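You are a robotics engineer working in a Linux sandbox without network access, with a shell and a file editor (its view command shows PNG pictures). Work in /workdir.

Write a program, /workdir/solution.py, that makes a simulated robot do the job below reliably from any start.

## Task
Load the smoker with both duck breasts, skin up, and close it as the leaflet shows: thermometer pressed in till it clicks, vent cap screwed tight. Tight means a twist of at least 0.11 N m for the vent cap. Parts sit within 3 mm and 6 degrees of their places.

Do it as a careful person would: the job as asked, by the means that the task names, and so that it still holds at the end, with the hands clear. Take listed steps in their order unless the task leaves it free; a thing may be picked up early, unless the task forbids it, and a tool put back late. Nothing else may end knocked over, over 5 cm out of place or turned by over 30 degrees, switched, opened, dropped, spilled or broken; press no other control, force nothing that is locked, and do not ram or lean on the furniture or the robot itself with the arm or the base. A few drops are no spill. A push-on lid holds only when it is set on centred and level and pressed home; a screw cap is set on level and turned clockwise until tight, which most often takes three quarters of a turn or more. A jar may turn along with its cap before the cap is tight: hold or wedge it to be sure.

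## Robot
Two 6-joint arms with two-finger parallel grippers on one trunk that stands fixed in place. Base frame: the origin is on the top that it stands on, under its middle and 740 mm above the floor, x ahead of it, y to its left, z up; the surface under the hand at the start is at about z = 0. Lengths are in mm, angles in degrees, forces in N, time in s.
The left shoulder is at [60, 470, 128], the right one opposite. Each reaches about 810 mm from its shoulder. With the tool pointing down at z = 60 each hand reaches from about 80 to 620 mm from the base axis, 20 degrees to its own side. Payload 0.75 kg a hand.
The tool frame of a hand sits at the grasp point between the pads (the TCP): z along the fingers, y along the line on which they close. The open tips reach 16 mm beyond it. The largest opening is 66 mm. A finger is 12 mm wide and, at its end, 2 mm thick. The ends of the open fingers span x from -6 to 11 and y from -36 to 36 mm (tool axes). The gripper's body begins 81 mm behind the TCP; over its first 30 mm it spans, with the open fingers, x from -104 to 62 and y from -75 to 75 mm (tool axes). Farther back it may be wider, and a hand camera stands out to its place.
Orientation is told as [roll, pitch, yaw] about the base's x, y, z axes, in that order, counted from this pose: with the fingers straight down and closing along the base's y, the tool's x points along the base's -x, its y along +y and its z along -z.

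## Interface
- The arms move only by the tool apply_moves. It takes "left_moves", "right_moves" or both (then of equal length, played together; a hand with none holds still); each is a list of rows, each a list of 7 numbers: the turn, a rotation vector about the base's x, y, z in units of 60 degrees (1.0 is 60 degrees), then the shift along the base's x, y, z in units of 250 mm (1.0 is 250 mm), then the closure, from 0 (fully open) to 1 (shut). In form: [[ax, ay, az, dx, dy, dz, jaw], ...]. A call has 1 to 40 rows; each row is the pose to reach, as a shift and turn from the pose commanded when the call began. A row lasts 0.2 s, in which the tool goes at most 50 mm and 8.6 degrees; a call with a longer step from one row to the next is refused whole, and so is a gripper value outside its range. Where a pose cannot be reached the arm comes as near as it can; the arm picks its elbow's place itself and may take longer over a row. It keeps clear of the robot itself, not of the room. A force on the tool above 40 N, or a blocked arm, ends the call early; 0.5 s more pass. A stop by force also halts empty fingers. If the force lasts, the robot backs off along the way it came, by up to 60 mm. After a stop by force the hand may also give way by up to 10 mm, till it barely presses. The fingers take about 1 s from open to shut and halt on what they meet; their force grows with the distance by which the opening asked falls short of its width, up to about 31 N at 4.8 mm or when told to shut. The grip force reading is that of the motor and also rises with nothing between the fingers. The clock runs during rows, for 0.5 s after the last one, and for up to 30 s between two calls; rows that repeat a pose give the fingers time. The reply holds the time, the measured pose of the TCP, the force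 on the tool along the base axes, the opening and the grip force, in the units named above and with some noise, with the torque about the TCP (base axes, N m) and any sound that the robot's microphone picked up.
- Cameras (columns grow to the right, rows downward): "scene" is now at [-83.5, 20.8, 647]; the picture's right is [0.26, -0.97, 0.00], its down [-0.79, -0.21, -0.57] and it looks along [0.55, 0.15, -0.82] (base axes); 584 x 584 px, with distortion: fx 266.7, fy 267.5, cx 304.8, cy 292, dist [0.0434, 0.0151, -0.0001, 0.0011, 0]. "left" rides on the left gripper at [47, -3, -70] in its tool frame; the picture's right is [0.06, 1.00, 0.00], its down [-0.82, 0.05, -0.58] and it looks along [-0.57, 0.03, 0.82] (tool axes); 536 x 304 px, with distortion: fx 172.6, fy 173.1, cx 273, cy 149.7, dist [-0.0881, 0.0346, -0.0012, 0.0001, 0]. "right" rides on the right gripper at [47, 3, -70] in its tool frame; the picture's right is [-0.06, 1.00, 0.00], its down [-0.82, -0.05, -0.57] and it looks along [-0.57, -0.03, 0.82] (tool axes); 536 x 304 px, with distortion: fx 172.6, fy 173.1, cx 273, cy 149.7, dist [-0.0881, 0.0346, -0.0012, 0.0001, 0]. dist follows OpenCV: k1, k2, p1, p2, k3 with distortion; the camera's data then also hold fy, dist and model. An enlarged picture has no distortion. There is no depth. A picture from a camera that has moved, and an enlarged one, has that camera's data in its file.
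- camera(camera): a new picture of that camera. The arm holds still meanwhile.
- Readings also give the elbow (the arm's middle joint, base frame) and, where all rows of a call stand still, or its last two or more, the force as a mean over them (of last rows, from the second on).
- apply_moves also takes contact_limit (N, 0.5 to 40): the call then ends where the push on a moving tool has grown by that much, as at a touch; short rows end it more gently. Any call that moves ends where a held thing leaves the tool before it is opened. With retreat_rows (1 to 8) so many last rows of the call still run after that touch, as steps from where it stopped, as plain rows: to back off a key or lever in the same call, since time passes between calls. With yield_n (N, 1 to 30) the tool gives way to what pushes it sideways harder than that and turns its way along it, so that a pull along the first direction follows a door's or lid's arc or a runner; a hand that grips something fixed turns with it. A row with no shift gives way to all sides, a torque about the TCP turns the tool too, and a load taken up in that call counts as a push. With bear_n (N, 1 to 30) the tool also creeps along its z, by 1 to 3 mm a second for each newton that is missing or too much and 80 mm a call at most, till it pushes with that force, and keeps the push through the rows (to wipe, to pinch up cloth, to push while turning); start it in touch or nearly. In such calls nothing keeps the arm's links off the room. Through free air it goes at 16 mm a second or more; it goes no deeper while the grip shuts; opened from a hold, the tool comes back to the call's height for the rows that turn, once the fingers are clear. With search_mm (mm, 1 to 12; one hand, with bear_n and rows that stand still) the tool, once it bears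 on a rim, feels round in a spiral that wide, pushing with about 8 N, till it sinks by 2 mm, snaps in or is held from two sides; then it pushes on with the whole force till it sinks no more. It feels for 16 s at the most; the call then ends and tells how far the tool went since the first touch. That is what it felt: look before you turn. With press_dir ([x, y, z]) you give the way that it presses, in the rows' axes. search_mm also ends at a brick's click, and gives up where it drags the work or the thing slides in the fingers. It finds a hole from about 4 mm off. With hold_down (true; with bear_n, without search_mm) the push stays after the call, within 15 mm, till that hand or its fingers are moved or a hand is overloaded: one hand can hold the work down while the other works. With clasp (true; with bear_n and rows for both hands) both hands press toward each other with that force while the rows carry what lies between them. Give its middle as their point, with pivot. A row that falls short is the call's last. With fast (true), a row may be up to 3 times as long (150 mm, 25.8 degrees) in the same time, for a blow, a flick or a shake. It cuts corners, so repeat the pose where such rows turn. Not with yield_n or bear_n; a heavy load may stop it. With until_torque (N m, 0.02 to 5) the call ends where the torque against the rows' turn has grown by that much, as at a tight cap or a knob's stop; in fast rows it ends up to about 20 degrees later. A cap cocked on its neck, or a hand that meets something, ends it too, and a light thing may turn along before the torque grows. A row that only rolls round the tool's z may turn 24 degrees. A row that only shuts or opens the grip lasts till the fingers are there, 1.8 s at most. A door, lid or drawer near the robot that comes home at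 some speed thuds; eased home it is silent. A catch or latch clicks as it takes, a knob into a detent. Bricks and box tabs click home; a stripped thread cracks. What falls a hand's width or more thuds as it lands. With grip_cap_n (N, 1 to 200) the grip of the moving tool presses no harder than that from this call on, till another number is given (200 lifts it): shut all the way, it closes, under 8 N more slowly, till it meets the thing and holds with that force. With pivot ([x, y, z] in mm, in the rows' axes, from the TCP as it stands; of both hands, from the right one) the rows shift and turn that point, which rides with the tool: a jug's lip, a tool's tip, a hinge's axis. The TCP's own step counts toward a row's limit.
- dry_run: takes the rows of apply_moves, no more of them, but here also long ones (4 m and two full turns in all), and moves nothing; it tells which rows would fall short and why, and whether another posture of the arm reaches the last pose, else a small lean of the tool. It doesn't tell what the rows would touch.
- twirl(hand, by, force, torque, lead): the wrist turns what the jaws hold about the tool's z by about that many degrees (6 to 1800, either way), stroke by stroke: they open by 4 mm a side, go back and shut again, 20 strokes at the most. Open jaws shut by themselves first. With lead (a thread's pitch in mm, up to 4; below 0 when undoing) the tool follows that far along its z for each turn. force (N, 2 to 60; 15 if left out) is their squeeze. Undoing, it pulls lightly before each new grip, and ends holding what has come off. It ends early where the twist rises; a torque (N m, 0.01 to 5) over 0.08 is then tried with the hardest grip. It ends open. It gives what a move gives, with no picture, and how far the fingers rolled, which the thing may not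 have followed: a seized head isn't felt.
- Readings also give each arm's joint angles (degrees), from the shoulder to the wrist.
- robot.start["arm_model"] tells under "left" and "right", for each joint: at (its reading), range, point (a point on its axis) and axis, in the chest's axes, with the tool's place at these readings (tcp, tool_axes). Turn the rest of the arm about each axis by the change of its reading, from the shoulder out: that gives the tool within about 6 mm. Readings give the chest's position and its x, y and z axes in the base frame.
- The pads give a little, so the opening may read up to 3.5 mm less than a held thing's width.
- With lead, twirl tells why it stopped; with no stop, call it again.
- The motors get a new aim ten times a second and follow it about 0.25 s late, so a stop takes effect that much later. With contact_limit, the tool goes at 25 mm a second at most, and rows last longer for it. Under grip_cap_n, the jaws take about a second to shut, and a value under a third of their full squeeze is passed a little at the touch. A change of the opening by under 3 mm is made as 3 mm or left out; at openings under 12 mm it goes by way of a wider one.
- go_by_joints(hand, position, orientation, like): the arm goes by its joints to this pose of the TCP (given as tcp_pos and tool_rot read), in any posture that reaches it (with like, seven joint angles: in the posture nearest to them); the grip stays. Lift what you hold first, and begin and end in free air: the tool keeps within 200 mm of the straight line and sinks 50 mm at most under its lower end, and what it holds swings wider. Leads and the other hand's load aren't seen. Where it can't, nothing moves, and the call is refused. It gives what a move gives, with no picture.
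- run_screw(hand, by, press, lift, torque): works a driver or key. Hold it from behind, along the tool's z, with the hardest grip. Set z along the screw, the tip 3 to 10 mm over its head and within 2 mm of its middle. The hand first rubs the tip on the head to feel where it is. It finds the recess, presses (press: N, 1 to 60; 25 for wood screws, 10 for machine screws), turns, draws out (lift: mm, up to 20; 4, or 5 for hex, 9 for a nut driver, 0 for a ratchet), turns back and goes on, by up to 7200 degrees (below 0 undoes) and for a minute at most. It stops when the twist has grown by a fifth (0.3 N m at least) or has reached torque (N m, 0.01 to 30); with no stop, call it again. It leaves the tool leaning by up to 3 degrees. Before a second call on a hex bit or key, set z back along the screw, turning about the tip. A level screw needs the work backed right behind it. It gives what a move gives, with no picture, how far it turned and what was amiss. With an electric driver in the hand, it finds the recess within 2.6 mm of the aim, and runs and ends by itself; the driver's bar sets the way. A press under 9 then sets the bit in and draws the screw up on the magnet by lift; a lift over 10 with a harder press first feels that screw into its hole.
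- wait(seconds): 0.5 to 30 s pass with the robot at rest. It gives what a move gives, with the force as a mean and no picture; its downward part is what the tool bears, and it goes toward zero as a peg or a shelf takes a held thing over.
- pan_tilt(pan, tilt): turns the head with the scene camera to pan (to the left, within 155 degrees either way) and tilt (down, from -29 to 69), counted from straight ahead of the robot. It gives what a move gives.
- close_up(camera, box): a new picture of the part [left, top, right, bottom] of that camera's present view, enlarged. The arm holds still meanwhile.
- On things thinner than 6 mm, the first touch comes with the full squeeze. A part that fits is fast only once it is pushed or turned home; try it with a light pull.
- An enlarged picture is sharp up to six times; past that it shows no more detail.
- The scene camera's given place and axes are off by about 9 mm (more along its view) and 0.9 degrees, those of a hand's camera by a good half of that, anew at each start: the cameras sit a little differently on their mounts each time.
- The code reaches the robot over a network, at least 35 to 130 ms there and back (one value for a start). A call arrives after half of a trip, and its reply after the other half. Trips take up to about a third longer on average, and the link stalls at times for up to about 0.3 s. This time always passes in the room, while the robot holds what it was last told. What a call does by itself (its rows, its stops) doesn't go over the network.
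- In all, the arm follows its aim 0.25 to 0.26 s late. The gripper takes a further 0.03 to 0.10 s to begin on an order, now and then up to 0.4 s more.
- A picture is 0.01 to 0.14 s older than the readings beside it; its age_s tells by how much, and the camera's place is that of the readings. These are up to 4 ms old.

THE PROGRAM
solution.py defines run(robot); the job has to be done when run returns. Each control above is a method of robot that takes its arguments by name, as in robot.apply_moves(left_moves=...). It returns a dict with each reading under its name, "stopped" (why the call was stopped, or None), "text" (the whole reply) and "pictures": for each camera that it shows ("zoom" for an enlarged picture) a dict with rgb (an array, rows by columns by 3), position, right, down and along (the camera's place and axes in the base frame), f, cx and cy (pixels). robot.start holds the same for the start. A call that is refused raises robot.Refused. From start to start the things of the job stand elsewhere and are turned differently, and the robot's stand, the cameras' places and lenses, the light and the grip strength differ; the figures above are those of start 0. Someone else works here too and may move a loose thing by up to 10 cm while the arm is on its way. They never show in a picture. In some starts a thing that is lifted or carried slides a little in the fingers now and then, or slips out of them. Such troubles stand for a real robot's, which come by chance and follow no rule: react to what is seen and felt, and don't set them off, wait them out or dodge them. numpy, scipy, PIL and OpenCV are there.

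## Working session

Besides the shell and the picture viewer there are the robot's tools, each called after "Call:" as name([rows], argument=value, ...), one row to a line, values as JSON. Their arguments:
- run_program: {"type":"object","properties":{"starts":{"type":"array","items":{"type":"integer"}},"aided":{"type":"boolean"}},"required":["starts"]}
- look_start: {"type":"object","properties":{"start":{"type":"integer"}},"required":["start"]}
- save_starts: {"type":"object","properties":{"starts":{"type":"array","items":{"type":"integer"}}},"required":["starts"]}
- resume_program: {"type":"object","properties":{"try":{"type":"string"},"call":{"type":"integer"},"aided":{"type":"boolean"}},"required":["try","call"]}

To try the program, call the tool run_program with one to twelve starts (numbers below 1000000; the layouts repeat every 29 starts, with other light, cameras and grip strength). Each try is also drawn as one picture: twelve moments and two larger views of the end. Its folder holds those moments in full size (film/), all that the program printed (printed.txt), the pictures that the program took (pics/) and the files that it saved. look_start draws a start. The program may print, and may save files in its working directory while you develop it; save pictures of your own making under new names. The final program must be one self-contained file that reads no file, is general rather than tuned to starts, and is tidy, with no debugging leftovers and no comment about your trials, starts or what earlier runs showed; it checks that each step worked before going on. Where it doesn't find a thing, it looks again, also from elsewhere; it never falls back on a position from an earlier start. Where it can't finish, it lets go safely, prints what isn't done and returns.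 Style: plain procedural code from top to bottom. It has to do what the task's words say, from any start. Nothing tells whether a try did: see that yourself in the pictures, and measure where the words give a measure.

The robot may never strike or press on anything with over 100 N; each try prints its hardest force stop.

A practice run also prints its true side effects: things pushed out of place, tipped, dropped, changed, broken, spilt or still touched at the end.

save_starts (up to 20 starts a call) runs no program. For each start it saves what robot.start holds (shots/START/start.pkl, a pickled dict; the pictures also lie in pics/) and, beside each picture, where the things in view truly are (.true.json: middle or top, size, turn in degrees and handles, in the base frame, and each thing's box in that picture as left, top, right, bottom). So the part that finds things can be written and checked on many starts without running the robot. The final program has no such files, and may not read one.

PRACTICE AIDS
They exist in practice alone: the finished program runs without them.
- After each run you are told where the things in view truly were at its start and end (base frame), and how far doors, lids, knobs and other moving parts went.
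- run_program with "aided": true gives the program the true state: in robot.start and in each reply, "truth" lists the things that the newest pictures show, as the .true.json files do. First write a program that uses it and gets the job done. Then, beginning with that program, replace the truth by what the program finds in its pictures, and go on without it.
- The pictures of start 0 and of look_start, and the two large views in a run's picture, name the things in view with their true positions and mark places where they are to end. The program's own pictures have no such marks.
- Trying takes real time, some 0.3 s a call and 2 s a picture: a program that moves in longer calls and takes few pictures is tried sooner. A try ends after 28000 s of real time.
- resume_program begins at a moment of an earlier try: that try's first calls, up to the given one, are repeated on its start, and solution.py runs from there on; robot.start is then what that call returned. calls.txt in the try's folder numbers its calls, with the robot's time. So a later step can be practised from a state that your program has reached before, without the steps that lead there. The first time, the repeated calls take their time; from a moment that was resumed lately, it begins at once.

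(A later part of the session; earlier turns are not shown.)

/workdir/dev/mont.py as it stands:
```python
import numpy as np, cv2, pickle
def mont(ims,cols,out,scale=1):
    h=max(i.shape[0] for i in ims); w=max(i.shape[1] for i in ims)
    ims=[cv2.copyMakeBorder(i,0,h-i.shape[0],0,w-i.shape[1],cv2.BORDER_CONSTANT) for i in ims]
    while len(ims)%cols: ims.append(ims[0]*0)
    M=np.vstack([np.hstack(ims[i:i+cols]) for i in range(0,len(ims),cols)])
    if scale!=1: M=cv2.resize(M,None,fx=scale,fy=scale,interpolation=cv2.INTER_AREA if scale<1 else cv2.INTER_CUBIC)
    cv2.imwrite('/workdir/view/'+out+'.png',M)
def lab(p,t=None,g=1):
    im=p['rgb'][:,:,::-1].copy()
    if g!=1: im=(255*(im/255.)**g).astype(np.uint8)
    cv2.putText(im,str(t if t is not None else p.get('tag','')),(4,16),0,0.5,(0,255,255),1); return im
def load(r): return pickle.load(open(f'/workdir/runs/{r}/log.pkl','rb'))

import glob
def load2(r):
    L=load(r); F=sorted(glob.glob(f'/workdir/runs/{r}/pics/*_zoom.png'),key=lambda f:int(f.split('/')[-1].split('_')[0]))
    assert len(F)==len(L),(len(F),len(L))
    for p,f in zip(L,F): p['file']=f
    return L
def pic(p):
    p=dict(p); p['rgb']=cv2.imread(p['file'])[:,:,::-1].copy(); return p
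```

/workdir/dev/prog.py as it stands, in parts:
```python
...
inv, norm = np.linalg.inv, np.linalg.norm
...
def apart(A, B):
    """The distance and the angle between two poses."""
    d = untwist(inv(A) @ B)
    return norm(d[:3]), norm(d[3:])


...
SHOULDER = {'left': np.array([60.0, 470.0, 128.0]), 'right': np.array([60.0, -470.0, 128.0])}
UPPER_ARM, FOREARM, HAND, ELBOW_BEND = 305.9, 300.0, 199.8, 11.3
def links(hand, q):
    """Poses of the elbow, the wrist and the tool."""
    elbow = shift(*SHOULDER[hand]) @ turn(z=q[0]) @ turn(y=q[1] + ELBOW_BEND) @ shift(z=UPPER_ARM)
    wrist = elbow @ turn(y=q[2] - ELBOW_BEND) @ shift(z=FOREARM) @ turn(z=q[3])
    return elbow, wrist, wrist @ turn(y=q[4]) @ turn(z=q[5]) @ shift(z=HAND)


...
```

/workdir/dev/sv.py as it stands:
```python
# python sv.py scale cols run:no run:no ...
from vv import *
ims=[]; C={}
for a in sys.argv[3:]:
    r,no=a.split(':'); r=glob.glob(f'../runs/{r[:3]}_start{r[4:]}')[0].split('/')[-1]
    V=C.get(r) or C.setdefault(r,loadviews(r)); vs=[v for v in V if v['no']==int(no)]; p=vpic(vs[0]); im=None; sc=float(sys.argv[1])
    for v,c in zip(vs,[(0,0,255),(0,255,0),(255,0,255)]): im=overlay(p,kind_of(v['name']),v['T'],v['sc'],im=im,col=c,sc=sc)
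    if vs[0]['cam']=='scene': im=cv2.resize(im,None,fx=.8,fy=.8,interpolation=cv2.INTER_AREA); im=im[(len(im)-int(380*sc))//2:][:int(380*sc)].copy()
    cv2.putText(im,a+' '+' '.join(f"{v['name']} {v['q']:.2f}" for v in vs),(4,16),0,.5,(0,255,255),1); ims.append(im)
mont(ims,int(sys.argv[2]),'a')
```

```bash
cd /workdir/dev; cat off.py vv.py; sed -n '/SLIP\|left the tool/,$p' ../runs/024_start181/log.txt | cut -c1-130 | head -50
```

```text
# offline helpers
import os; os.environ['OMP_NUM_THREADS']=os.environ['OPENBLAS_NUM_THREADS']='1'
import sys,pickle,time,types,glob,json
import numpy as np, cv2
import prog as P
from prog import *
from mont import mont,lab,load,load2,pic
np.set_printoptions(precision=1,suppress=True,linewidth=200)
NAMES={'smoker pan':'pan','steel cup':'cup','oak chip puck':'puck','drip tray':'tray','wire rack':'rack','duck breast':'duck','smoker lid':'lid','dial thermometer':'thermometer','vent cap':'cap'}
def truepose(t,az=None):
    R=turn(z=t['yaw'])
    if t['tilt']>170: R=R@turn(x=180)
    return shift(*t['centre'])@R@shift(z=-t['size'][2]/2)
def truths(tr):
    out={}
    for t in tr:
        n=NAMES.get(t['name'])
        if n=='duck': n='duck2' if 'duck1' in out else 'duck1'
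        if n: out[n]=t
    return out
def overlay(p,kind,T,screens=(),im=None,col=(0,0,255),sc=1,g=.7,edges=None):
    if im is None: im=cv2.resize((255*(p['rgb'][:,:,::-1]/255.)**g).astype(np.uint8),None,fx=sc,fy=sc,interpolation=cv2.INTER_CUBIC)
    _,px,_=samples(p,P.EDGES[kind] if edges is None else edges,P.SOLIDS.get(kind,()),screens,T)
    for u in px: cv2.circle(im,tuple(np.round(((u+.5)*sc-.5)*8).astype(int)),8,col,-1,cv2.LINE_AA,3)
    return im
def fake(run):
    s=int(run.split('start')[1]); 
    st=pickle.load(open(f'/workdir/shots/{s%29}/start.pkl','rb'))
    for c in('scene','left','right'):
        j=json.load(open(f'/workdir/runs/{run}/pics/000_{c}.json')); st['pictures'][c].update({k:j[k] for k in('f','cx','cy') if k in j})
    begin(types.SimpleNamespace(start=st)); return st
def enter(p):
    state['reply']=p['r']
    for h in HANDS: note_joints(h,joints(h,read_pose(p['r'],h)))
    if p['cam']=='scene': state['head']=camera_pose(p)
    else: note_joints(p['cam'],joints(p['cam'],camera_pose(p)@inv(state['mount'][p['cam']])))
def plot(panels,out='a',W=1200,H=170,grid=0.5):
    ims=[]
    for series in panels:
        im=np.full((H,W,3),255,np.uint8); al=np.concatenate([np.ravel(s) for s in series]); lo,hi=np.nanmin(al),np.nanmax(al); lo-=.05*(hi-lo)+1e-6; hi+=.05*(hi-lo)
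        Y=lambda v:int(H-(v-lo)/(hi-lo)*H)
        for g in np.arange(np.ceil(lo/grid)*grid,hi,grid): cv2.line(im,(0,Y(g)),(W,Y(g)),(220,220,220)); cv2.putText(im,f'{g:.1f}',(0,Y(g)),0,.35,(0,0,0))
        for s,c in zip(series,[(0,0,0),(0,0,255),(255,0,0),(0,160,0),(200,0,200),(0,150,200)]):
            pts=np.array([(30+(W-40)*i//max(len(s)-1,1),Y(v)) for i,v in enumerate(s)]); cv2.polylines(im,[pts],False,c,1,cv2.LINE_AA)
            for q in pts: cv2.circle(im,tuple(q),2,c,-1)
        im[-1]=0; ims.append(im)
    cv2.imwrite(f'/workdir/view/{out}.png',np.vstack(ims))
from off import *
def loadviews(r):
    F=sorted(glob.glob(f'/workdir/runs/{r}/pics/*_zoom.png'),key=lambda f:int(f.split('/')[-1].split('_')[0]))
    V=pickle.load(open(f'/workdir/runs/{r}/views.pkl','rb')); J=[json.load(open(f[:-3]+'json')) for f in F]
    for v in V:
        c=[i for i in range(v['no']-1,min(v['no']+30,len(F))) if abs(J[i]['f']-v['f'])<.11 and abs(J[i]['cx']-v['cx'])<.11 and abs(J[i]['cy']-v['cy'])<.11]
        v['file']=F[c[0]]
    return V
def vpic(v):
    p=pic({k:v[k] for k in('file','f','cx','cy')}); h,w=p['rgb'].shape[:2]; p['mask']=np.unpackbits(v['mask'])[:h*w].reshape(h,w)>0; return p
if __name__=='__main__':
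    V=loadviews(sys.argv[1]); ims=[]
    for a in sys.argv[2].split(','):
        vs=[v for v in V if v['no']==int(a)]; p=vpic(vs[0]); im=None
        for v,c in zip(vs,[(0,0,255),(0,255,0)]): im=overlay(p,kind_of(v['name']),v['T'],v['sc'],im=im,col=c,sc=float(sys.argv[3]))
        ims.append(im[int(len(im)*.15):int(len(im)*.85)] if vs[0]['cam']=='scene' else im)
    mont(ims,1,'a')
[221]   STOP stopped in row 18 (left hand): the held thing left the tool; the commanded pose is now the measured one
[221] TRAVEL left False
[221] PUT rack pan False cpu 37
[222]   jaw l 21 -> 21.0 F0.0 moved 0.1 0.1 0.1
[228]   see#104 s pan ok q0.72 n192 m0.4 d 0.1 -0.0 0.1 0.0 -0.0 0.0
[228] FIND_PAN True cpu 38
[228]   detect lid scene #96 0.71 518.1 -231.6 5.3 yaw 7 tilt 1
[228]   see#105 s lid ok q0.69 n224 m0.8 d -3.4 1.4 3.0 0.1 0.1 -0.1
[228]   detect rack scene #96 0.24 271.3 382.9 3.3 yaw 89 tilt 1
[228]   detect rack scene #96 0.38 341.2 105.6 35.8 yaw 25 tilt 7
[228]   detect duck1 scene #96 0.71 120.4 -290.0 3.6 yaw 157 tilt 3
[228]   see#106 s duck1 ok q0.72 n64 m0.3 d -0.0 0.0 0.2 -0.7 1.0 0.4
[228]   detect duck2 scene #96 0.67 136.1 -106.3 4.4 yaw 12 tilt 2
[228]   see#107 s duck2 ok q0.75 n64 m0.4 d 0.1 0.0 0.1 1.2 -1.1 0.6
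[228]   detect cap scene #96 0.77 319.2 -158.1 4.0 yaw 0 tilt 1
[228]   see#108 s cap ok q0.92 n64 m0.3 d 0.7 -0.4 -1.2 -0.3 -0.2 0.0
[228]   detect thermometer scene #96 0.18 356.9 -615.2 -1.7 yaw 65 tilt 65
[228] TAKE_STOCK True cpu 51
[228] RECOVER rack None cpu 51
[228]   see#109 s rack FAIL q0.30 n214 m1.8 d -7.3 -3.3 -2.8 0.3 -0.6 -2.4
[228]   see#109 s rack FAIL q0.26 n205 m2.0 d -11.0 -4.0 -4.7 -1.3 2.4 -2.4
[249]   jaw l 66 -> 65.9 F0.1 moved 0.2 -1.6 0.3
[249]   detect rack left #110 0.41 348.5 120.6 30.7 yaw 23 tilt 3
[249]   detect rack left #111 0.42 368.2 128.7 30.7 yaw 30 tilt 5
[249]   see#112 l rack FAIL q0.44 n174 m1.7 d 1.7 6.2 5.9 1.4 -0.8 -0.8
[249]   see#112 l rack FAIL q0.37 n194 m2.1 d -1.4 -15.0 -4.3 -0.9 5.6 2.8
[249] INSPECT rack True cpu 55
[249] LOCATE rack True cpu 55
[249] PLAN rack left seat lean 0 0.0 0.0 33.8 0
[257]   jaw l 35 -> 35.0 F0.1 moved 1.4 -0.4 -0.1
[257]   see#113 l rack FAIL q0.39 n158 m1.6 d -6.4 0.9 6.8 -2.2 -2.2 1.4
[257]   see#113 l rack ok q0.45 n156 m1.8 d -6.9 0.8 7.0 -5.2 -1.5 4.2
[259]   see#114 l rack FAIL q0.35 n154 m2.0 d -3.7 0.7 1.0 -0.1 -0.3 -0.4
[259]   see#114 l rack FAIL q0.43 n143 m2.7 d -12.0 1.7 -1.5 -1.5 -3.8 -1.3
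[259] CLOSE_IN rack left False cpu 56
[260]   jaw l 35 -> 35.0 F0.2 moved -0.6 0.4 -0.3
[262] TAKE rack left False cpu 56
[267]   see#123 s pan ok q0.72 n192 m0.4 d 0.1 -0.0 0.1 0.0 -0.0 0.0
[267] FIND_PAN True cpu 57
[267]   detect lid scene #115 0.71 518.2 -231.5 5.2 yaw 7 tilt 1
[267]   see#124 s lid ok q0.70 n224 m0.8 d -3.5 1.4 3.1 0.2 0.1 -0.1
[267]   detect rack scene #115 0.24 305.5 347.9 4.0 yaw -1 tilt 0
[267]   detect rack scene #115 0.37 341.3 105.9 36.6 yaw 25 tilt 6
[267]   detect duck1 scene #115 0.71 120.5 -289.9 3.6 yaw 157 tilt 3
[267]   see#125 s duck1 ok q0.72 n64 m0.3 d -0.0 0.1 0.1 -0.8 1.1 0.5
[267]   detect duck2 scene #115 0.68 136.1 -106.3 4.5 yaw 11 tilt 2
[267]   see#126 s duck2 ok q0.75 n64 m0.4 d 0.1 -0.0 0.1 1.2 -1.0 0.7
[267]   detect cap scene #115 0.77 319.2 -158.0 4.1 yaw 0 tilt 1
[267]   see#127 s cap ok q0.92 n64 m0.3 d 0.7 -0.4 -1.2 -0.1 -0.1 0.0
[267]   detect thermometer scene #115 0.16 357.4 -614.9 -1.8 yaw 66 tilt 64
```

```bash
cd /workdir/dev; sed -n 196,209p ../runs/024_start181/log.txt | cut -c1-130; sed -n 86,100p ../runs/013_start53/log.txt | cut -c1-150; python sv.py 1 2 024_181:94 024_181:95 024_181:109 024_181:113
```

```text
[203] SEATED tray left True cpu 36
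[203] INSTALL tray True cpu 36
[203]   see#91 s rack ok q0.56 n228 m0.1 d 0.1 -0.0 -0.1 -0.0 -0.0 0.0
[203] LOCATE rack True cpu 36
[203] PLAN rack left seat lean 0 0.0 0.0 33.8 0
[208]   jaw l 35 -> 35.0 F0.1 moved 2.3 0.5 -0.7
[208]   see#92 l rack ok q0.68 n165 m3.7 d -5.0 3.1 6.6 0.1 0.2 -0.3
[210]   see#93 l rack ok q0.72 n151 m2.0 d -1.1 0.5 1.7 0.1 -0.4 -0.1
[212]   see#94 l rack ok q0.66 n123 m1.4 d -0.9 1.1 0.1 0.2 0.3 -0.0
[212] CLOSE_IN rack left True cpu 36
[214]   jaw l 0 -> 11.1 F33.4 moved -0.1 0.2 -0.6
[216]   see#95 l rack ok q0.73 n91 m1.1 d 0.4 0.8 1.0 0.9 0.2 0.1
[216] TAKE rack left True cpu 37
[216] PLAN rack left seat lean 1 0.0 0.0 33.8 0
[108]   see#43 s tray ok q0.62 n199 m3.3 d -0.7 -1.5 0.5 -0.0 -0.1 -0.4
[108]   off tray 2.2 0.8 0.1 xy 1.0 -2.0 F 
[108] TRUE tray 2.4 -1.5 30.5 yaw 180 tilt 0
[108] WAY rack left 1.0542525404711525 12.780766203268831
[112]   see#45 l rack ok q0.65 n217 m1.0 d 1.3 1.3 2.1 -1.2 -0.0 0.2
[113]   jaw l 35 -> 34.8 F0.1 moved 2.1 -0.9 -0.0
[116]   see#46 l rack ok q0.71 n169 m1.1 d -0.2 0.1 1.0 0.4 -0.2 -0.0
[117]   see#47 l rack ok q0.70 n145 m0.9 d -0.4 0.3 0.5 0.2 -0.2 0.0
[120]   jaw l 0 -> 11.2 F32.7 moved 0.7 -0.4 0.0
[121]   see#48 l rack ok q0.69 n118 m0.3 d -0.1 0.1 -0.1 0.3 -0.5 -0.1
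[121] take ['rack', 'left'] True
[132]   STOP stopped in row 1 (left hand): the held thing left the tool; the commanded pose is now the measured one
[132] put ['rack', 'pan'] False
[133]   jaw l 21 -> 21.0 F0.1 moved 0.2 -0.0 0.0
[136]   jaw l 66 -> 65.6 F0.0 moved -0.0 0.0 0.5
```

View /workdir/view/a.png

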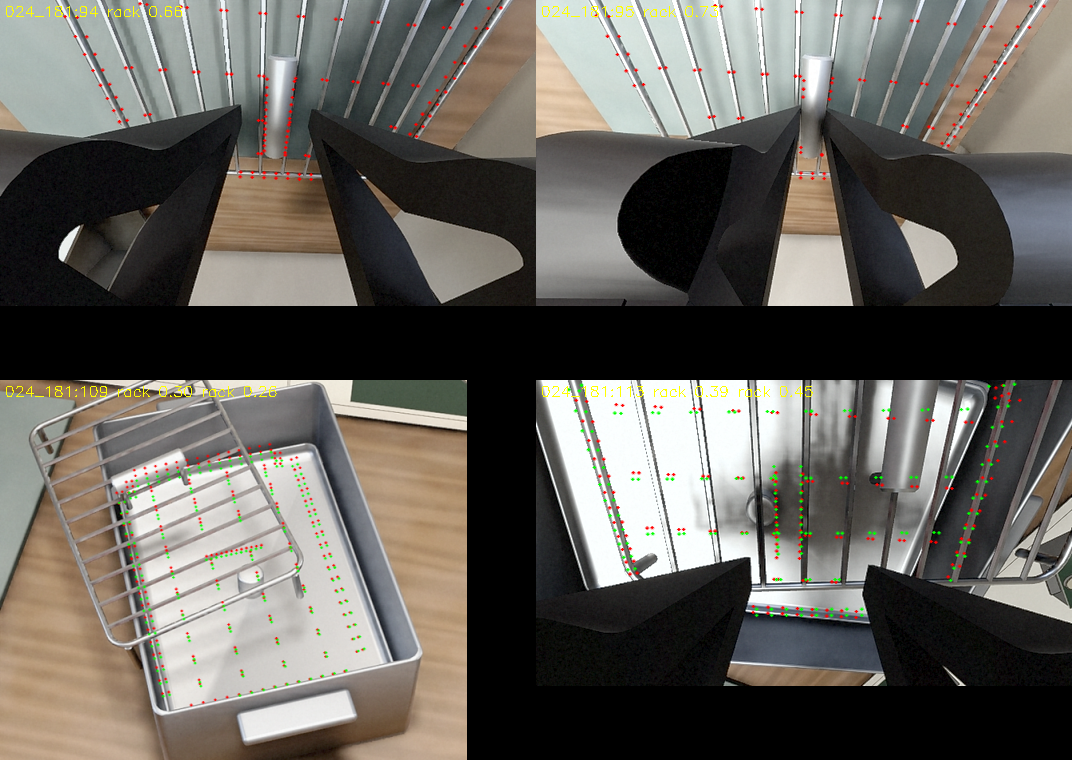

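```bash
cd /workdir/dev; cat > t11.py <<'E'
from vv import *
for d in sorted(glob.glob('/workdir/runs/0[12]*_start*/views.pkl')):
    try: V=pickle.load(open(d,'rb'))
    except Exception: continue
    last={}; out=[]
    for v in V:
        if v.get('held') and v['cam']==v['held'] and v['ok']:
            k=v['name']
            if k in last and v['no']-last[k]['no']<8:
                dd=(v['T'][:3,3]-last[k]['T'][:3,3]); a=apart(v['T'],last[k]['T'])[1]
                if norm(dd)>2.5 or a>3.5: out.append(f"{k}#{v['no']} {norm(dd):.1f}mm {a:.0f}d")
            last[k]=v
    print(d.split('/')[-2],' | '.join(out)[:330])
E
python t11.py; sed -n '/TAKE lid/,/SEATED lid/p' ../runs/024_start176/log.txt | cut -c1-170
```

```text
012_start24 
013_start41 
013_start45 
013_start53 
013_start70 
013_start74 
013_start82 
014_start100 
014_start103 
014_start111 thermometer#34 13.2mm 16d | thermometer#36 4.1mm 2d | thermometer#44 5.7mm 2d
014_start128 cap#64 6.0mm 9d
014_start140 thermometer#38 23.1mm 29d
014_start88 thermometer#116 23.7mm 25d | thermometer#118 4.4mm 1d
014_start99 thermometer#68 18.4mm 17d | thermometer#70 6.3mm 1d | thermometer#80 9.1mm 17d | thermometer#86 3.2mm 1d
017_start100 
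017_start140 
017_start99 
018_start100 
018_start140 
018_start99 
024_start175 
024_start176 puck#97 3.4mm 2d | puck#107 4.4mm 2d | puck#127 2.7mm 4d | puck#129 2.9mm 4d | puck#137 1.8mm 5d | puck#163 3.3mm 5d | puck#169 2.7mm 7d | puck#175 2.1mm 5d | puck#183 3.8mm 4d | puck#201 4.5mm 1d | duck1#453 8.7mm 8d
024_start181 
024_start184 cup#44 3.4mm 1d | cup#46 3.4mm 1d | puck#59 2.9mm 3d | puck#65 4.6mm 6d | duck1#136 2.0mm 5d
024_start186 duck1#130 4.1mm 3d
024_start187 puck#63 2.1mm 4d | tray#80 3.2mm 1d | rack#97 5.9mm 1d
[1121] TAKE lid right True cpu 210
[1121] PLAN lid right seat lean 24 0.0 0.0 87.2 0
[1129]   see#489 r pan none q0.00 n0 m0.0 d 0.0 0.0 0.0 0.0 0.0 0.0
[1129]   see#489 r lid ok q0.63 n58 m0.4 d -0.3 0.1 -0.1 0.2 0.1 0.1
[1129]   see#490 s pan ok q0.75 n92 m0.7 d 0.2 0.0 -0.0 -0.0 0.0 -0.0
[1129]   see#490 s lid ok q0.67 n153 m1.2 d -0.4 -0.0 3.6 -0.1 0.5 0.2
[1134]   STOP stopped in row 1 (right hand): the force on the tool passed its limit at 40 N (the readings are from after the stop); the commanded pose is now the measured
[1134]   see#491 r pan none q0.00 n0 m0.0 d 0.0 0.0 0.0 0.0 0.0 0.0
[1134]   see#491 r lid ok q0.59 n58 m0.4 d -0.2 0.1 -0.1 -0.0 -0.1 -0.0
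[1134]   see#492 s pan ok q0.72 n72 m0.4 d 0.1 0.0 -0.1 0.0 0.0 -0.0
[1134]   see#492 s lid ok q0.74 n154 m0.7 d 0.2 0.1 0.8 -0.1 0.1 0.0
[1134]   off lid 1.4 11.5 0.8 xy 1.3 0.4 F (0.7, np.float64(0.09))
[1141]   see#493 r pan none q0.00 n0 m0.0 d 0.0 0.0 0.0 0.0 0.0 0.0
[1141]   see#493 r lid ok q0.65 n58 m0.3 d -0.1 -0.0 -0.1 0.1 0.0 0.0
[1141]   see#494 s pan ok q0.66 n75 m0.4 d 0.1 0.0 -0.1 0.0 0.0 -0.0
[1141]   see#494 s lid ok q0.70 n153 m0.7 d 0.1 -0.3 0.7 -0.2 0.1 0.0
[1141]   off lid 0.4 22.6 0.3 xy 0.0 -0.4 F (-1.4, np.float64(0.08))
[1147]   see#495 r pan none q0.00 n0 m0.0 d 0.0 0.0 0.0 0.0 0.0 0.0
[1147]   see#495 r lid ok q0.62 n58 m0.4 d -0.1 0.0 -0.1 0.1 -0.1 -0.0
[1147]   see#496 s pan ok q0.68 n72 m0.5 d 0.1 -0.0 -0.1 0.0 0.0 -0.0
[1147]   see#496 s lid ok q0.73 n154 m0.6 d -0.3 -0.2 0.7 -0.1 0.2 -0.0
[1147]   off lid 0.2 11.9 0.2 xy -0.1 0.2 F (-5.8, np.float64(0.08))
[1149]   see#497 r pan none q0.00 n0 m0.0 d 0.0 0.0 0.0 0.0 0.0 0.0
[1149]   see#497 r lid ok q0.60 n58 m0.2 d -0.0 -0.0 -0.1 0.1 0.1 -0.0
[1149]   see#498 s pan ok q0.76 n72 m0.6 d 0.1 0.0 -0.0 -0.1 0.0 -0.0
[1149]   see#498 s lid ok q0.80 n153 m0.6 d 0.2 -0.3 0.3 0.1 -0.0 0.1
[1149]   off lid 1.5 0.2 0.3 xy 0.7 1.3 F (0.1, np.float64(0.07))
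[1149] PUT lid pan True cpu 213
[1150]   jaw r 47 -> 47.0 F0.0 moved 0.4 -0.7 19.8
[1154]   jaw r 66 -> 66.1 F0.0 moved -0.1 0.0 -0.2
[1154]   see#499 r pan none q0.00 n0 m0.0 d 0.0 0.0 0.0 0.0 0.0 0.0
[1154]   see#499 r lid ok q0.64 n119 m0.6 d -0.9 -1.0 -0.3 -0.4 -0.2 -0.1
[1160]   see#500 s pan ok q0.75 n63 m0.4 d 0.1 0.0 -0.0 -0.0 0.0 -0.0
[1160]   see#500 s lid ok q0.76 n224 m0.9 d 0.8 0.1 -0.6 -0.0 -0.0 -0.2
[1160]   off lid 1.1 -0.5 0.3 xy 0.8 0.8 F 
[1160] SEATED lid right True cpu 213
```

```bash
cd /workdir/dev; cat > t12.py <<'E'
from off import *
D=pickle.load(open(f'/workdir/runs/{sys.argv[1]}/drv.pkl','rb')); h=sys.argv[2]
for d in D:
    c,q,F,M,t=d[h]
    if float(sys.argv[3])<=t<=float(sys.argv[4]):
        T=links(h,q)[2]; print(f'{t:.0f}',T[:3,3],'span %.0f'%norm(T[:3,3]-HAND*T[:3,2]-SHOULDER[h]),'q',np.round(q),'c-q',c-q,'F',F)
E
python t12.py 024_start176 right 1112 1155; grep -h "jaw" ../runs/024_*/log.txt | awk '{z=$NF; if (z>7||z<-7) print}' | head -20
```

```text
1112 [ 522.6 -300.   101. ] span 582 q [  16.   47.   43.   10.  110. -146.] c-q [ 0.1 -0.5 -0.3  0.5  0.1 -0.2] F [-21.6, -6.5, -4.5]
1113 [ 522.9 -299.7  100.9] span 583 q [  16.   47.   43.   10.  110. -146.] c-q [ 0.1 -0.7 -0.1  0.5 -0.  -0.2] F [-21.3, -6.6, -3.8]
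1115 [ 506.3 -293.1   68.5] span 578 q [  18.   50.   46.   10.  110. -146.] c-q [ 0.3 -0.5  0.7  0.1  0.1 -0. ] F [3.4, 0.3, 3.3]
1116 [ 507.6 -293.6   68.2] span 563 q [  17.   44.   55.   10.  101. -147.] c-q [-0.3 -3.4  1.2 -0.  -0.8 -0.1] F [20.3, 7.1, 0.9]
1118 [ 495.  -291.2   40.3] span 546 q [  18.   43.   63.   10.   94. -148.] c-q [ 0.4 -2.9  0.3 -0.1 -0.3 -0.2] F [18.4, 6.4, -2.1]
1120 [ 494.8 -290.7   39.7] span 545 q [  18.   43.   63.   10.   94. -148.] c-q [ 0.2 -2.8  0.1  0.1 -0.1 -0.1] F [16.5, 5.2, 0.1]
1121 [ 494.3 -289.2   69.9] span 552 q [  19.   41.   60.   10.   99. -147.] c-q [ 0.  -3.9 -0.6  0.6  0.2  0.2] F [-1.2, -0.8, -11.0]
1129 [385.2  77.5 148.8] span 592 q [61. 47. 36. -4. 74. -3.] c-q [ 0.1 -2.1  2.4  0.1 -2.   0.1] F [2.3, 3.4, 1.8]
1131 [385.7  79.  147.3] span 592 q [61. 47. 36. -4. 73. -3.] c-q [ 0.1 -2.1  0.8  0.1 -1.2  0.1] F [-4.3, -6.7, -5.4]
1131 [386.1  75.2 140.2] span 590 q [60. 46. 37. -4. 73. -2.] c-q [-0.1 -4.7  0.9 -0.1 -1.   0.3] F [14.6, 26.1, -0.3]
1132 [383.5  75.1 137.3] span 589 q [61. 46. 38. -4. 73. -2.] c-q [ 0.2 -4.7  0.3 -0.1 -0.8 -0. ] F [17.3, 31.2, 0.4]
1133 [386.2  75.1 137.2] span 589 q [60. 46. 38. -4. 72. -2.] c-q [-0.  -4.9 -1.1 -0.2 -0.3  0.2] F [4.0, 8.5, -9.4]
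1134 [384.7  73.9 132.3] span 588 q [60. 46. 39. -4. 72. -2.] c-q [ 0.3 -5.3 -0.1 -0.2 -0.1  0.1] F [3.4, 7.3, 0.7]
1136 [387.8  77.2 157.1] span 593 q [60. 46. 35. -4. 74. -3.] c-q [ 0.5 -4.3  1.7 -0.4 -1.1  0.4] F [1.3, 2.7, -9.6]
1137 [385.6  77.6 150.3] span 589 q [61. 45. 38. -5. 72. -2.] c-q [ 0.2 -3.6  0.4  0.   0.   0.1] F [18.7, 32.2, 1.2]
1138 [384.1  75.6 146.3] span 589 q [61. 45. 38. -4. 72. -2.] c-q [-0.1 -0.5  0.2  0.   0.3  0.1] F [4.8, 9.9, -0.4]
1139 [383.6  74.7 144.5] span 589 q [61. 45. 39. -4. 73. -2.] c-q [-0.1 -0.5  0.4 -0.   0.1  0. ] F [5.2, 8.1, -0.1]
1140 [385.   75.8 152.6] span 591 q [60. 46. 37. -4. 73. -2.] c-q [-0.  -0.4  0.5 -0.1 -0.6  0.2] F [-12.7, -22.8, -10.9]
1140 [383.2  75.3 145.2] span 589 q [61. 45. 38. -4. 73. -2.] c-q [ 0.2 -0.1  0.4 -0.3 -0.4  0.1] F [3.9, 7.5, 0.8]
1141 [383.5  74.8 143.1] span 589 q [61. 45. 39. -4. 72. -2.] c-q [-0.3 -0.   0.1  0.  -0.3  0.1] F [0.5, 1.1, -1.4]
1143 [383.7  74.9 134.9] span 586 q [61. 45. 40. -4. 71. -2.] c-q [-0.3  0.   0.6  0.2 -0.7  0.1] F [2.1, 6.0, 1.8]
1143 [385.6  76.7 137.4] span 588 q [60. 46. 40. -4. 71. -2.] c-q [-0.2 -0.1  0.   0.1 -0.7  0. ] F [-11.8, -20.7, -10.1]
1144 [384.3  75.4 131. ] span 586 q [60. 46. 41. -4. 70. -2.] c-q [ 0.3  0.   0.2 -0.1 -0.2  0.1] F [4.2, 5.0, 1.5]
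1145 [382.1  74.7 130.7] span 586 q [61. 46. 41. -4. 71. -2.] c-q [ 0.1 -3.8  0.7 -0.1 -0.7  0. ] F [3.7, 4.0, -10.6]
1146 [383.2  76.1 132.1] span 586 q [61. 46. 40. -4. 71. -2.] c-q [-0.3 -0.1 -0.7 -0.2 -0.4  0. ] F [-10.5, -18.3, -8.9]
1147 [384.2  74.7 131.9] span 586 q [61. 46. 41. -4. 71. -2.] c-q [-0.3 -3.8  0.6  0.1 -0.6 -0. ] F [10.3, 17.2, -5.8]
1149 [385.4  74.2 120.1] span 583 q [60. 45. 43. -4. 68. -3.] c-q [-0.1 -3.8  0.6 -0.1 -0.6  0.2] F [18.6, 33.1, 0.1]
1150 [385.8  73.6 140.2] span 582 q [60. 43. 44. -4. 68. -3.] c-q [-0.  -1.8  0.3 -0.1 -0.3  0.2] F [6.9, 12.5, 0.6]
1152 [387.8  73.5 182.9] span 597 q [60. 46. 31. -4. 78. -3.] c-q [-0.   0.5  0.2  0.1  0.1  0.1] F [-12.8, -21.2, -7.4]
1154 [387.7  73.5 182.7] span 597 q [60. 46. 31. -4. 78. -3.] c-q [-0.   0.3  0.4  0.1 -0.1  0.1] F [-5.1, -7.8, -1.0]
[1150]   jaw r 47 -> 47.0 F0.0 moved 0.4 -0.7 19.8
[227]   jaw l 28 -> 27.9 F0.0 moved 1.7 -2.5 11.1
```

```bash
cd /workdir/dev; sed -n '/LOCATE thermometer/,$p' ../runs/024_start176/log.txt | cut -c1-150 | head -32; sed -n '/TAKE tray/,/SEATED tray/p' ../runs/024_start176/log.txt | grep -v "see#" | head -12;  sed -n '/PUT puck pan True/,/TAKE puck/p' ../runs/024_start176/log.txt | head -32 | cut -c1-130
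```

```text
[1163] LOCATE thermometer True cpu 216
[1163] PLAN thermometer right hand lean 164 260.0 0.0 260.0 150
[1171]   jaw r 29 -> 29.1 F0.1 moved 0.9 -0.5 0.0
[1171]   see#504 r thermometer ok q0.62 n76 m1.4 d 1.3 0.1 2.6 0.0 -0.7 0.0
[1174]   see#505 r thermometer ok q0.64 n73 m0.4 d -0.2 -0.3 0.1 0.1 0.3 0.0
[1174]   see#506 r thermometer ok q0.65 n73 m0.3 d -0.1 0.0 0.1 0.1 0.1 0.0
[1174]   see#507 r thermometer ok q0.67 n73 m0.3 d -0.1 0.0 0.1 0.1 0.0 0.0
[1176]   see#508 r thermometer ok q0.51 n64 m0.9 d 0.0 -0.5 -0.5 -0.2 -0.0 -0.0
[1176] CLOSE_IN thermometer right True cpu 218
[1178]   jaw r 0 -> 3.9 F26.9 moved -0.3 -0.0 -0.6
[1180]   see#509 r thermometer none q0.49 n22 m0.8 d 0.2 0.5 -0.2 -0.9 -0.3 0.1
[1180] TAKE thermometer right True cpu 218
[1180] PLAN thermometer right hand lean 164 260.0 0.0 260.0 150
[1186]   see#510 r thermometer none q0.56 n16 m0.5 d 0.3 0.1 -0.1 -0.2 0.7 0.0
[1186]   see#511 s thermometer ok q0.71 n110 m1.3 d 3.2 0.6 -0.6 -1.2 -0.0 0.1
[1192]   jaw l 66 -> 66.1 F0.1 moved 0.4 -1.1 0.1
[1192]   see#512 l thermometer none q0.51 n22 m1.0 d -1.6 3.4 -0.1 0.2 0.2 -0.1
[1192] CLOSE_IN thermometer left False cpu 219
[1194]   jaw l 66 -> 66.1 F0.1 moved -0.0 -0.2 0.4
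[1195] TAKE thermometer left False cpu 219
[1195] HAND_OVER thermometer False cpu 219
[1200]   see#513 r thermometer ok q0.71 n21 m0.3 d 0.1 -0.2 -0.3 -0.2 0.7 -0.1
[1206]   see#522 s pan ok q0.75 n53 m0.3 d 0.1 -0.0 -0.1 -0.0 0.0 -0.0
[1206] FIND_PAN True cpu 220
[1206]   detect cap scene #514 0.63 130.8 -327.7 3.2 yaw -0 tilt 1
[1206]   see#523 s cap ok q0.75 n64 m0.6 d 0.5 -1.2 -2.1 -0.6 1.1 0.0
[1206] TAKE_STOCK True cpu 221
[1206] RECOVER thermometer None cpu 221
[1206] PLAN thermometer right hand lean 164 260.0 0.0 260.0 150
[1213]   see#524 r thermometer none q0.55 n16 m0.2 d -0.2 -0.1 -0.1 -0.0 0.2 -0.0
[1213]   see#525 s thermometer ok q0.62 n109 m0.4 d 0.7 0.6 -0.2 0.1 -0.4 0.1
[1219]   jaw l 66 -> 66.1 F0.2 moved 0.4 -0.5 0.3
[800] TAKE tray left True cpu 179
[800] PLAN tray left seat lean 1 0.0 0.0 30.4 180
[807]   off tray 0.3 72.6 0.2 xy -0.2 0.3 F (-5.5, np.float64(0.12))
[815]   off tray 1.4 4.4 0.3 xy -0.6 1.3 F (0.6, np.float64(0.13))
[821]   off tray 1.5 5.6 0.3 xy -0.5 1.4 F (-3.4, np.float64(0.13))
[826]   off tray 0.4 4.5 0.3 xy 0.3 0.1 F (-2.8, np.float64(0.13))
[828]   off tray 0.6 0.6 0.4 xy 0.4 0.4 F (-1.8, np.float64(0.13))
[828] PUT tray pan True cpu 182
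[829]   jaw l 28 -> 28.0 F0.1 moved 0.3 -1.1 2.4
[833]   jaw l 66 -> 66.1 F0.1 moved 0.4 0.1 1.3
[838]   off tray 2.7 0.6 1.1 xy 1.8 -2.1 F 
[838]   off tray 2.5 0.4 0.5 xy 1.7 -1.8 F 
[534] PUT puck pan True cpu 98
[537]   jaw l 57 -> 56.6 F0.0 moved -1.2 -1.0 0.4
[541]   jaw l 66 -> 65.8 F0.0 moved 0.5 0.3 1.8
[541]   see#241 l pan ok q0.59 n193 m1.1 d 1.7 -0.4 -0.2 0.1 -0.1 -0.1
[541]   see#241 l puck ok q0.65 n49 m1.5 d -2.4 -0.4 1.6 -0.2 -0.6 0.0
[546]   see#242 s pan ok q0.76 n295 m0.6 d 0.0 0.1 0.1 0.0 0.0 -0.0
[546]   see#242 s puck ok q0.78 n48 m1.2 d -0.6 0.3 -0.5 0.0 0.7 0.0
[546]   off puck 2.5 3.7 0.7 xy 0.1 -2.5 F 
[546] SEATED puck left False cpu 98
[551]   jaw l 66 -> 65.8 F0.1 moved 0.6 -0.5 0.1
[551]   detect puck left #243 0.56 381.3 80.9 11.3 yaw -0 tilt 5
[551]   detect puck left #244 0.65 383.0 78.4 8.6 yaw 0 tilt 0
[551]   see#245 l puck ok q0.88 n44 m0.1 d -0.0 -0.1 -0.2 -0.2 0.2 0.0
[551] INSPECT puck True cpu 100
[551] LOCATE puck True cpu 100
[551] PLAN puck left seat lean 0 0.0 0.0 9.2 90
[556]   jaw l 66 -> 65.8 F0.0 moved 0.1 -0.3 0.1
[556]   see#246 l puck ok q0.77 n44 m0.3 d 0.7 -0.1 0.4 0.1 -0.0 0.0
[558]   see#247 l puck ok q0.78 n44 m0.4 d 0.6 -0.0 0.4 0.2 -0.1 0.0
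[560]   see#248 l puck ok q0.73 n44 m0.4 d 0.1 -0.1 -0.1 0.2 0.1 -0.0
[560] CLOSE_IN puck left True cpu 100
[562]   jaw l 0 -> 54.9 F16.4 moved -0.7 -0.5 -1.5
[564]   jaw l 66 -> 66.1 F0.1 moved 0.2 0.2 -0.0
[566] TAKE puck left False cpu 100
[776] PUT puck pan True cpu 178
[779]   jaw l 57 -> 56.6 F0.1 moved 0.3 0.1 -0.0
[783]   jaw l 66 -> 65.5 F0.1 moved 0.4 -0.4 2.2
[783]   see#358 l pan ok q0.56 n200 m0.8 d 0.4 -1.0 -0.7 -0.1 -0.0 -0.0
[783]   see#358 l puck ok q0.58 n44 m1.1 d -2.2 0.4 0.1 -0.2 -0.3 -0.0
[788]   see#359 s pan ok q0.76 n296 m0.6 d 0.0 0.1 0.1 0.0 0.0 -0.0
[788]   see#359 s puck ok q0.84 n48 m2.1 d 0.1 1.1 2.7 0.6 0.5 0.0
[788]   off puck 1.5 2.5 0.1 xy -0.2 -1.5 F 
```

```bash
cd /workdir/dev; grep -hE "off duck|TRUE duck|TRUE rack|PLAN duck|PUT duck|jaw . 61" ../runs/024_start{184,175,186,176}/log.txt | cut -c1-100 | awk '{k=$2 $3 $4 $5 $6; if (!(k in s) || $2!="TRUE") print; s[k]=1}' | sed 's/np.float64//' | head -90
```

```text
[279] PLAN duck1 right seat lean 0 -50.0 0.0 62.0 180
[294] PLAN duck1 right seat lean 0 -50.0 0.0 62.0 180
[298] PUT duck1 pan False cpu 41
[299]   jaw r 61 -> 61.4 F0.1 moved -0.3 -0.4 0.1
[305] PLAN duck1 right table lean 24 110.0 -60.0 0.0 0
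[336] PLAN duck1 right seat lean 23 50.0 0.0 62.0 0
[345]   off duck1 3.0 42.2 1.9 xy 51.2 2.7 F (-1.9, (0.07))
[347]   off duck1 0.7 39.3 0.5 xy 50.7 -0.3 F (3.2, (0.07))
[355]   off duck1 0.9 7.4 0.8 xy 50.4 0.8 F (-0.8, (0.07))
[357]   off duck1 0.1 6.3 0.5 xy 50.0 0.1 F (-2.8, (0.07))
[361]   off duck1 0.6 1.1 0.7 xy 50.0 -0.6 F (-2.7, (0.07))
[361] PUT duck1 pan True cpu 57
[363]   jaw r 61 -> 61.4 F0.1 moved -1.1 0.4 1.0
[373]   off duck1 0.6 -0.3 3.1 xy 49.4 -0.3 F 
[373]   off duck1 1.3 -0.1 0.2 xy 48.7 -0.3 F 
[373] PLAN duck2 right seat lean 0 -50.0 0.0 62.0 180
[386] PLAN duck2 right seat lean 1 -50.0 0.0 62.0 180
[394]   off duck2 1.2 41.1 0.4 xy -51.1 -0.3 F (0.8, (0.07))
[402]   off duck2 1.1 8.5 0.7 xy -50.4 1.1 F (-6.7, (0.07))
[408]   off duck2 1.4 6.3 2.1 xy -49.1 -1.1 F (0.2, (0.06))
[412]   off duck2 1.4 7.1 1.5 xy -50.3 -1.3 F (-1.4, (0.07))
[414]   off duck2 0.2 7.5 0.5 xy -49.9 -0.2 F (-2.8, (0.07))
[417]   off duck2 0.5 1.6 0.8 xy -50.4 -0.2 F (-1.8, (0.07))
[417] PUT duck2 pan True cpu 61
[419]   jaw r 61 -> 61.1 F0.0 moved 0.7 0.1 2.6
[428]   off duck2 2.4 0.3 2.8 xy -48.7 -2.0 F 
[428]   off duck2 2.1 0.0 0.5 xy -49.0 -1.9 F 
[433]   jaw r 61 -> 61.1 F0.0 moved 0.9 0.8 -1.0
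[785] TRUE rack 0.0 -0.0 34.0 yaw 180 tilt 0
[785] TRUE duck1 -46.7 -1.7 62.0 yaw -1 tilt 0
[785] TRUE duck2 49.2 -0.8 62.0 yaw 178 tilt 0
[276] PLAN duck1 right seat lean 8 -50.0 0.0 62.0 180
[289] PLAN duck1 right seat lean 8 -50.0 0.0 62.0 180
[296]   off duck1 0.9 41.2 0.5 xy -50.5 0.8 F (1.4, (0.07))
[299]   off duck1 0.6 7.2 0.7 xy -50.6 0.1 F (3.1, (0.07))
[305]   off duck1 0.7 1.6 1.2 xy -50.2 -0.7 F (-2.7, (0.07))
[305] PUT duck1 pan True cpu 53
[307]   jaw r 61 -> 61.5 F0.1 moved -0.7 0.3 3.2
[315]   off duck1 1.8 -0.9 3.6 xy -49.5 -1.7 F 
[315]   off duck1 1.9 -0.3 0.5 xy -50.5 -1.8 F 
[315] PLAN duck2 right table lean 24 140.0 90.0 0.0 90
[330] PLAN duck2 right seat lean 24 50.0 0.0 62.0 180
[337]   off duck2 0.7 40.0 0.8 xy 50.7 -0.3 F (-0.3, (0.08))
[342]   off duck2 0.5 6.2 0.4 xy 50.5 -0.2 F (-5.6, (0.08))
[346]   off duck2 0.4 2.1 1.5 xy 49.6 0.0 F (-2.1, (0.07))
[346] PUT duck2 pan True cpu 57
[348]   jaw r 61 -> 60.9 F0.0 moved 0.9 -0.6 1.4
[356]   off duck2 0.2 1.6 2.8 xy 49.8 -0.1 F 
[356]   off duck2 0.9 0.3 1.1 xy 50.8 0.4 F 
[362]   jaw r 61 -> 60.9 F0.1 moved 1.1 1.2 -0.3
[708] TRUE duck1 -49.6 -1.0 62.0 yaw -1 tilt 0
[708] TRUE duck2 47.8 0.4 62.0 yaw 1 tilt 0
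[287] PLAN duck1 right seat lean 8 -50.0 0.0 62.0 180
[301] PLAN duck1 right seat lean 8 -50.0 0.0 62.0 180
[308]   off duck1 1.3 40.9 1.1 xy -50.8 1.0 F (-6.3, (0.07))
[316]   off duck1 1.5 8.4 0.6 xy -50.9 1.2 F (-0.4, (0.07))
[323]   off duck1 1.0 10.8 0.5 xy -50.0 1.0 F (-3.7, (0.07))
[329]   off duck1 1.4 7.7 0.4 xy -49.3 1.2 F (3.4, (0.07))
[332]   off duck1 0.4 6.9 0.1 xy -49.8 -0.3 F (-2.5, (0.07))
[338]   off duck1 1.1 2.8 1.3 xy -50.8 -0.7 F (-2.8, (0.07))
[345]   off duck1 2.4 -0.5 4.4 xy -49.6 2.4 F (1.8, (0.07))
[352]   off duck1 1.6 6.0 2.3 xy -51.5 0.2 F (-0.8, (0.07))
[355]   off duck1 0.5 1.8 0.2 xy -49.5 0.1 F (-1.7, (0.07))
[355] PUT duck1 pan True cpu 44
[357]   jaw r 61 -> 61.4 F0.0 moved 0.1 1.2 0.3
[366]   off duck1 1.2 -1.4 2.6 xy -48.9 -0.3 F 
[366]   off duck1 0.6 -0.4 0.5 xy -49.8 -0.5 F 
[366] PLAN duck2 right table lean 16 140.0 0.0 0.0 0
[386] PLAN duck2 right seat lean 15 50.0 0.0 62.0 180
[402]   off duck2 0.7 40.8 2.3 xy 50.6 -0.4 F (-5.7, (0.06))
[404]   off duck2 0.5 41.6 0.4 xy 49.6 0.4 F (-2.1, (0.06))
[412]   off duck2 2.2 8.5 0.6 xy 49.1 2.0 F (-1.2, (0.06))
[418]   off duck2 0.4 5.3 0.4 xy 49.6 0.1 F (-2.6, (0.05))
[425]   off duck2 2.3 1.4 0.4 xy 49.2 2.2 F (-3.7, (0.05))
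[429]   off duck2 1.5 2.7 0.9 xy 48.8 0.9 F (-1.7, (0.05))
[435]   off duck2 2.3 1.1 0.1 xy 49.4 2.2 F (1.6, (0.05))
[442]   off duck2 0.9 2.0 0.6 xy 49.4 0.6 F (-2.3, (0.05))
[442] PUT duck2 pan True cpu 49
[443]   jaw r 61 -> 61.2 F0.1 moved 0.6 0.3 0.4
[454]   off duck2 1.1 0.1 3.5 xy 50.2 1.0 F 
[454]   off duck2 1.1 -0.0 0.5 xy 49.6 1.0 F 
[459]   jaw r 61 -> 61.0 F0.1 moved 1.0 0.7 -0.1
[886] TRUE rack -1.3 0.6 34.0 yaw -180 tilt 0
[886] TRUE duck1 -48.7 0.2 62.0 yaw -1 tilt 0
[886] TRUE duck2 50.3 1.4 62.0 yaw -1 tilt 0
[959] PLAN duck1 right table lean 0 140.0 0.0 0.0 60
[970] PLAN duck1 right table lean 0 140.0 0.0 0.0 60
[995] PLAN duck1 right table lean 2 140.0 0.0 0.0 60
[1004]   jaw r 61 -> 60.5 F0.0 moved 0.0 -0.1 -0.4
[1006] PLAN duck1 left seat lean 0 -50.0 0.0 62.0 180
```

View /workdir/start0/pics/000_scene.png

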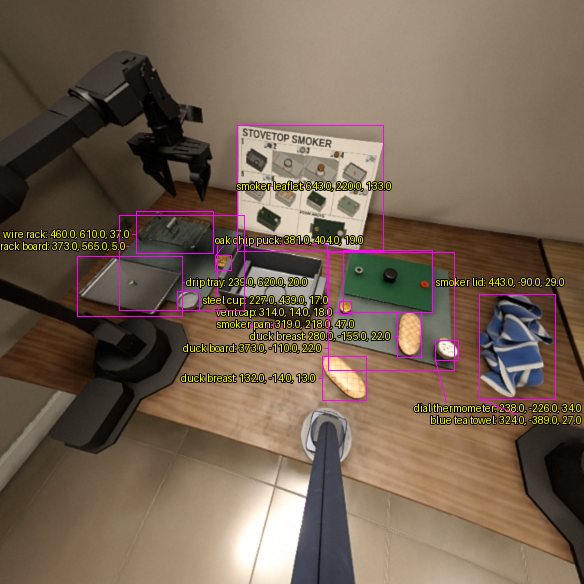

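```bash
cd /workdir; cat start0/pics/000_scene.json | head -c 1500; ls start0 start0/pics; python - <<'E'
import json
t=json.load(open('/workdir/shots/1/pics/000_scene.true.json')); print(t.keys())
for x in t['things']: print({k:v for k,v in x.items() if k!='box'})
E
```

```text
{"position": [-83.5, 20.8, 647.0], "right": [0.2618, -0.9651, 0.0], "down": [-0.7914, -0.2147, -0.5724], "along": [0.5524, 0.1498, -0.82], "f": 266.7, "cx": 304.8, "cy": 292.0, "fy": 267.5, "dist": [0.0434, 0.0151, -0.0001, 0.0011, 0], "model": "radial", "age_s": 0.026}start0:
pics

start0/pics:
000_left.json
000_left.png
000_right.json
000_right.png
000_scene.json
000_scene.png
dict_keys(['time_s', 'things'])
{'name': 'smoker pan', 'centre': [324.0, 10.0, 47.0], 'size': [284.0, 165.0, 94.0], 'yaw': 161.0, 'tilt': 0, 'foot_top_z': [0.0, 94.0]}
{'name': 'steel cup', 'centre': [270.0, 220.0, 17.0], 'size': [56.0, 56.0, 16.0], 'yaw': 68.0, 'tilt': 0, 'foot_top_z': [9.0, 25.0]}
{'name': 'oak chip puck', 'centre': [444.0, 218.0, 19.0], 'size': [47.0, 47.0, 19.0], 'yaw': 156.0, 'tilt': 0, 'foot_top_z': [9.0, 28.0]}
{'name': 'drip tray', 'centre': [277.0, 409.0, 20.0], 'size': [226.0, 151.0, 21.0], 'yaw': -87.0, 'tilt': 0, 'foot_top_z': [9.0, 30.0]}
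{'name': 'wire rack', 'centre': [441.0, 419.0, 37.0], 'size': [203.0, 130.0, 56.0], 'yaw': -87.0, 'tilt': 0, 'foot_top_z': [9.0, 65.0]}
{'name': 'duck breast', 'centre': [239.0, -270.0, 22.0], 'size': [55.0, 122.0, 26.0], 'yaw': -91.0, 'tilt': 0, 'foot_top_z': [9.0, 35.0]}
{'name': 'duck breast', 'centre': [270.0, -363.0, 22.0], 'size': [55.0, 122.0, 26.0], 'yaw': -90.0, 'tilt': 0, 'foot_top_z': [9.0, 35.0]}
{'name': 'smoker lid', 'centre': [430.0, -290.0, 29.0], 'size': [240.0, 165.0, 39.0], 'yaw': -87.0, 'tilt': 0, 'foot_top_z': [9.0, 48.0]}
{'name': 'dial thermometer', 'centre': [257.0, -439.0, 35.0], 'size': [44.0, 44.0, 50.0], 'yaw': -87.0, 'tilt': 0, 'foot_top_z': [10.0, 60.0]}
{'name': 'vent cap', 'centre': [217.0, -205.0, 18.0], 'size': [32.0, 32.0, 17.0], 'yaw': 34.0, 'tilt': 0, 'foot_top_z': [9.0, 26.0]}
{'name': 'duck board', 'centre': [361.0, -314.0, 22.0], 'size': [300.0, 310.0, 43.0], 'yaw': -87.0, 'tilt': 0, 'foot_top_z': [0.0, 43.0]}
{'name': 'smoker leaflet', 'centre': [641.0, 5.0, 133.0], 'size': [420.0, 193.0, 265.0], 'yaw': -91.0, 'tilt': 0, 'foot_top_z': [0.0, 265.0]}
{'name': 'rack board', 'centre': [357.0, 369.0, 5.0], 'size': [330.0, 310.0, 9.0], 'yaw': -87.0, 'tilt': 0, 'foot_top_z': [0.0, 9.0]}
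```

```bash
cd /workdir/dev; for s in 175 184; do grep -B6 "SEATED duck2" ../runs/024_start$s/log.txt | grep "see#" | cut -c1-100; done
```

```text
[351]   see#150 r pan ok q0.63 n50 m0.8 d -0.0 1.0 1.5 0.2 -0.0 -0.0
[351]   see#150 r duck2 ok q0.63 n56 m0.7 d -0.1 0.4 -0.8 1.0 -0.0 0.4
[356]   see#151 s pan ok q0.68 n176 m0.8 d 0.1 0.1 0.1 0.0 0.1 0.0
[356]   see#151 s duck2 ok q0.59 n58 m0.9 d -0.1 -0.2 0.2 -0.1 -1.5 -0.3
[422]   see#167 r pan ok q0.74 n65 m1.1 d 0.2 0.6 1.6 0.1 -0.2 0.0
[422]   see#167 r duck2 ok q0.81 n60 m1.5 d -0.6 0.9 -2.6 1.4 -0.1 0.1
[428]   see#168 s pan ok q0.69 n192 m0.9 d -0.1 0.2 -0.1 -0.0 0.1 -0.1
[428]   see#168 s duck2 ok q0.63 n64 m2.5 d -1.4 0.9 1.1 -0.3 2.2 -0.2
```

```bash
cd /workdir/dev; python sv.py 1.5 2 024_175:150 024_175:151 024_184:167 024_184:168
```

```text
(no output)
```

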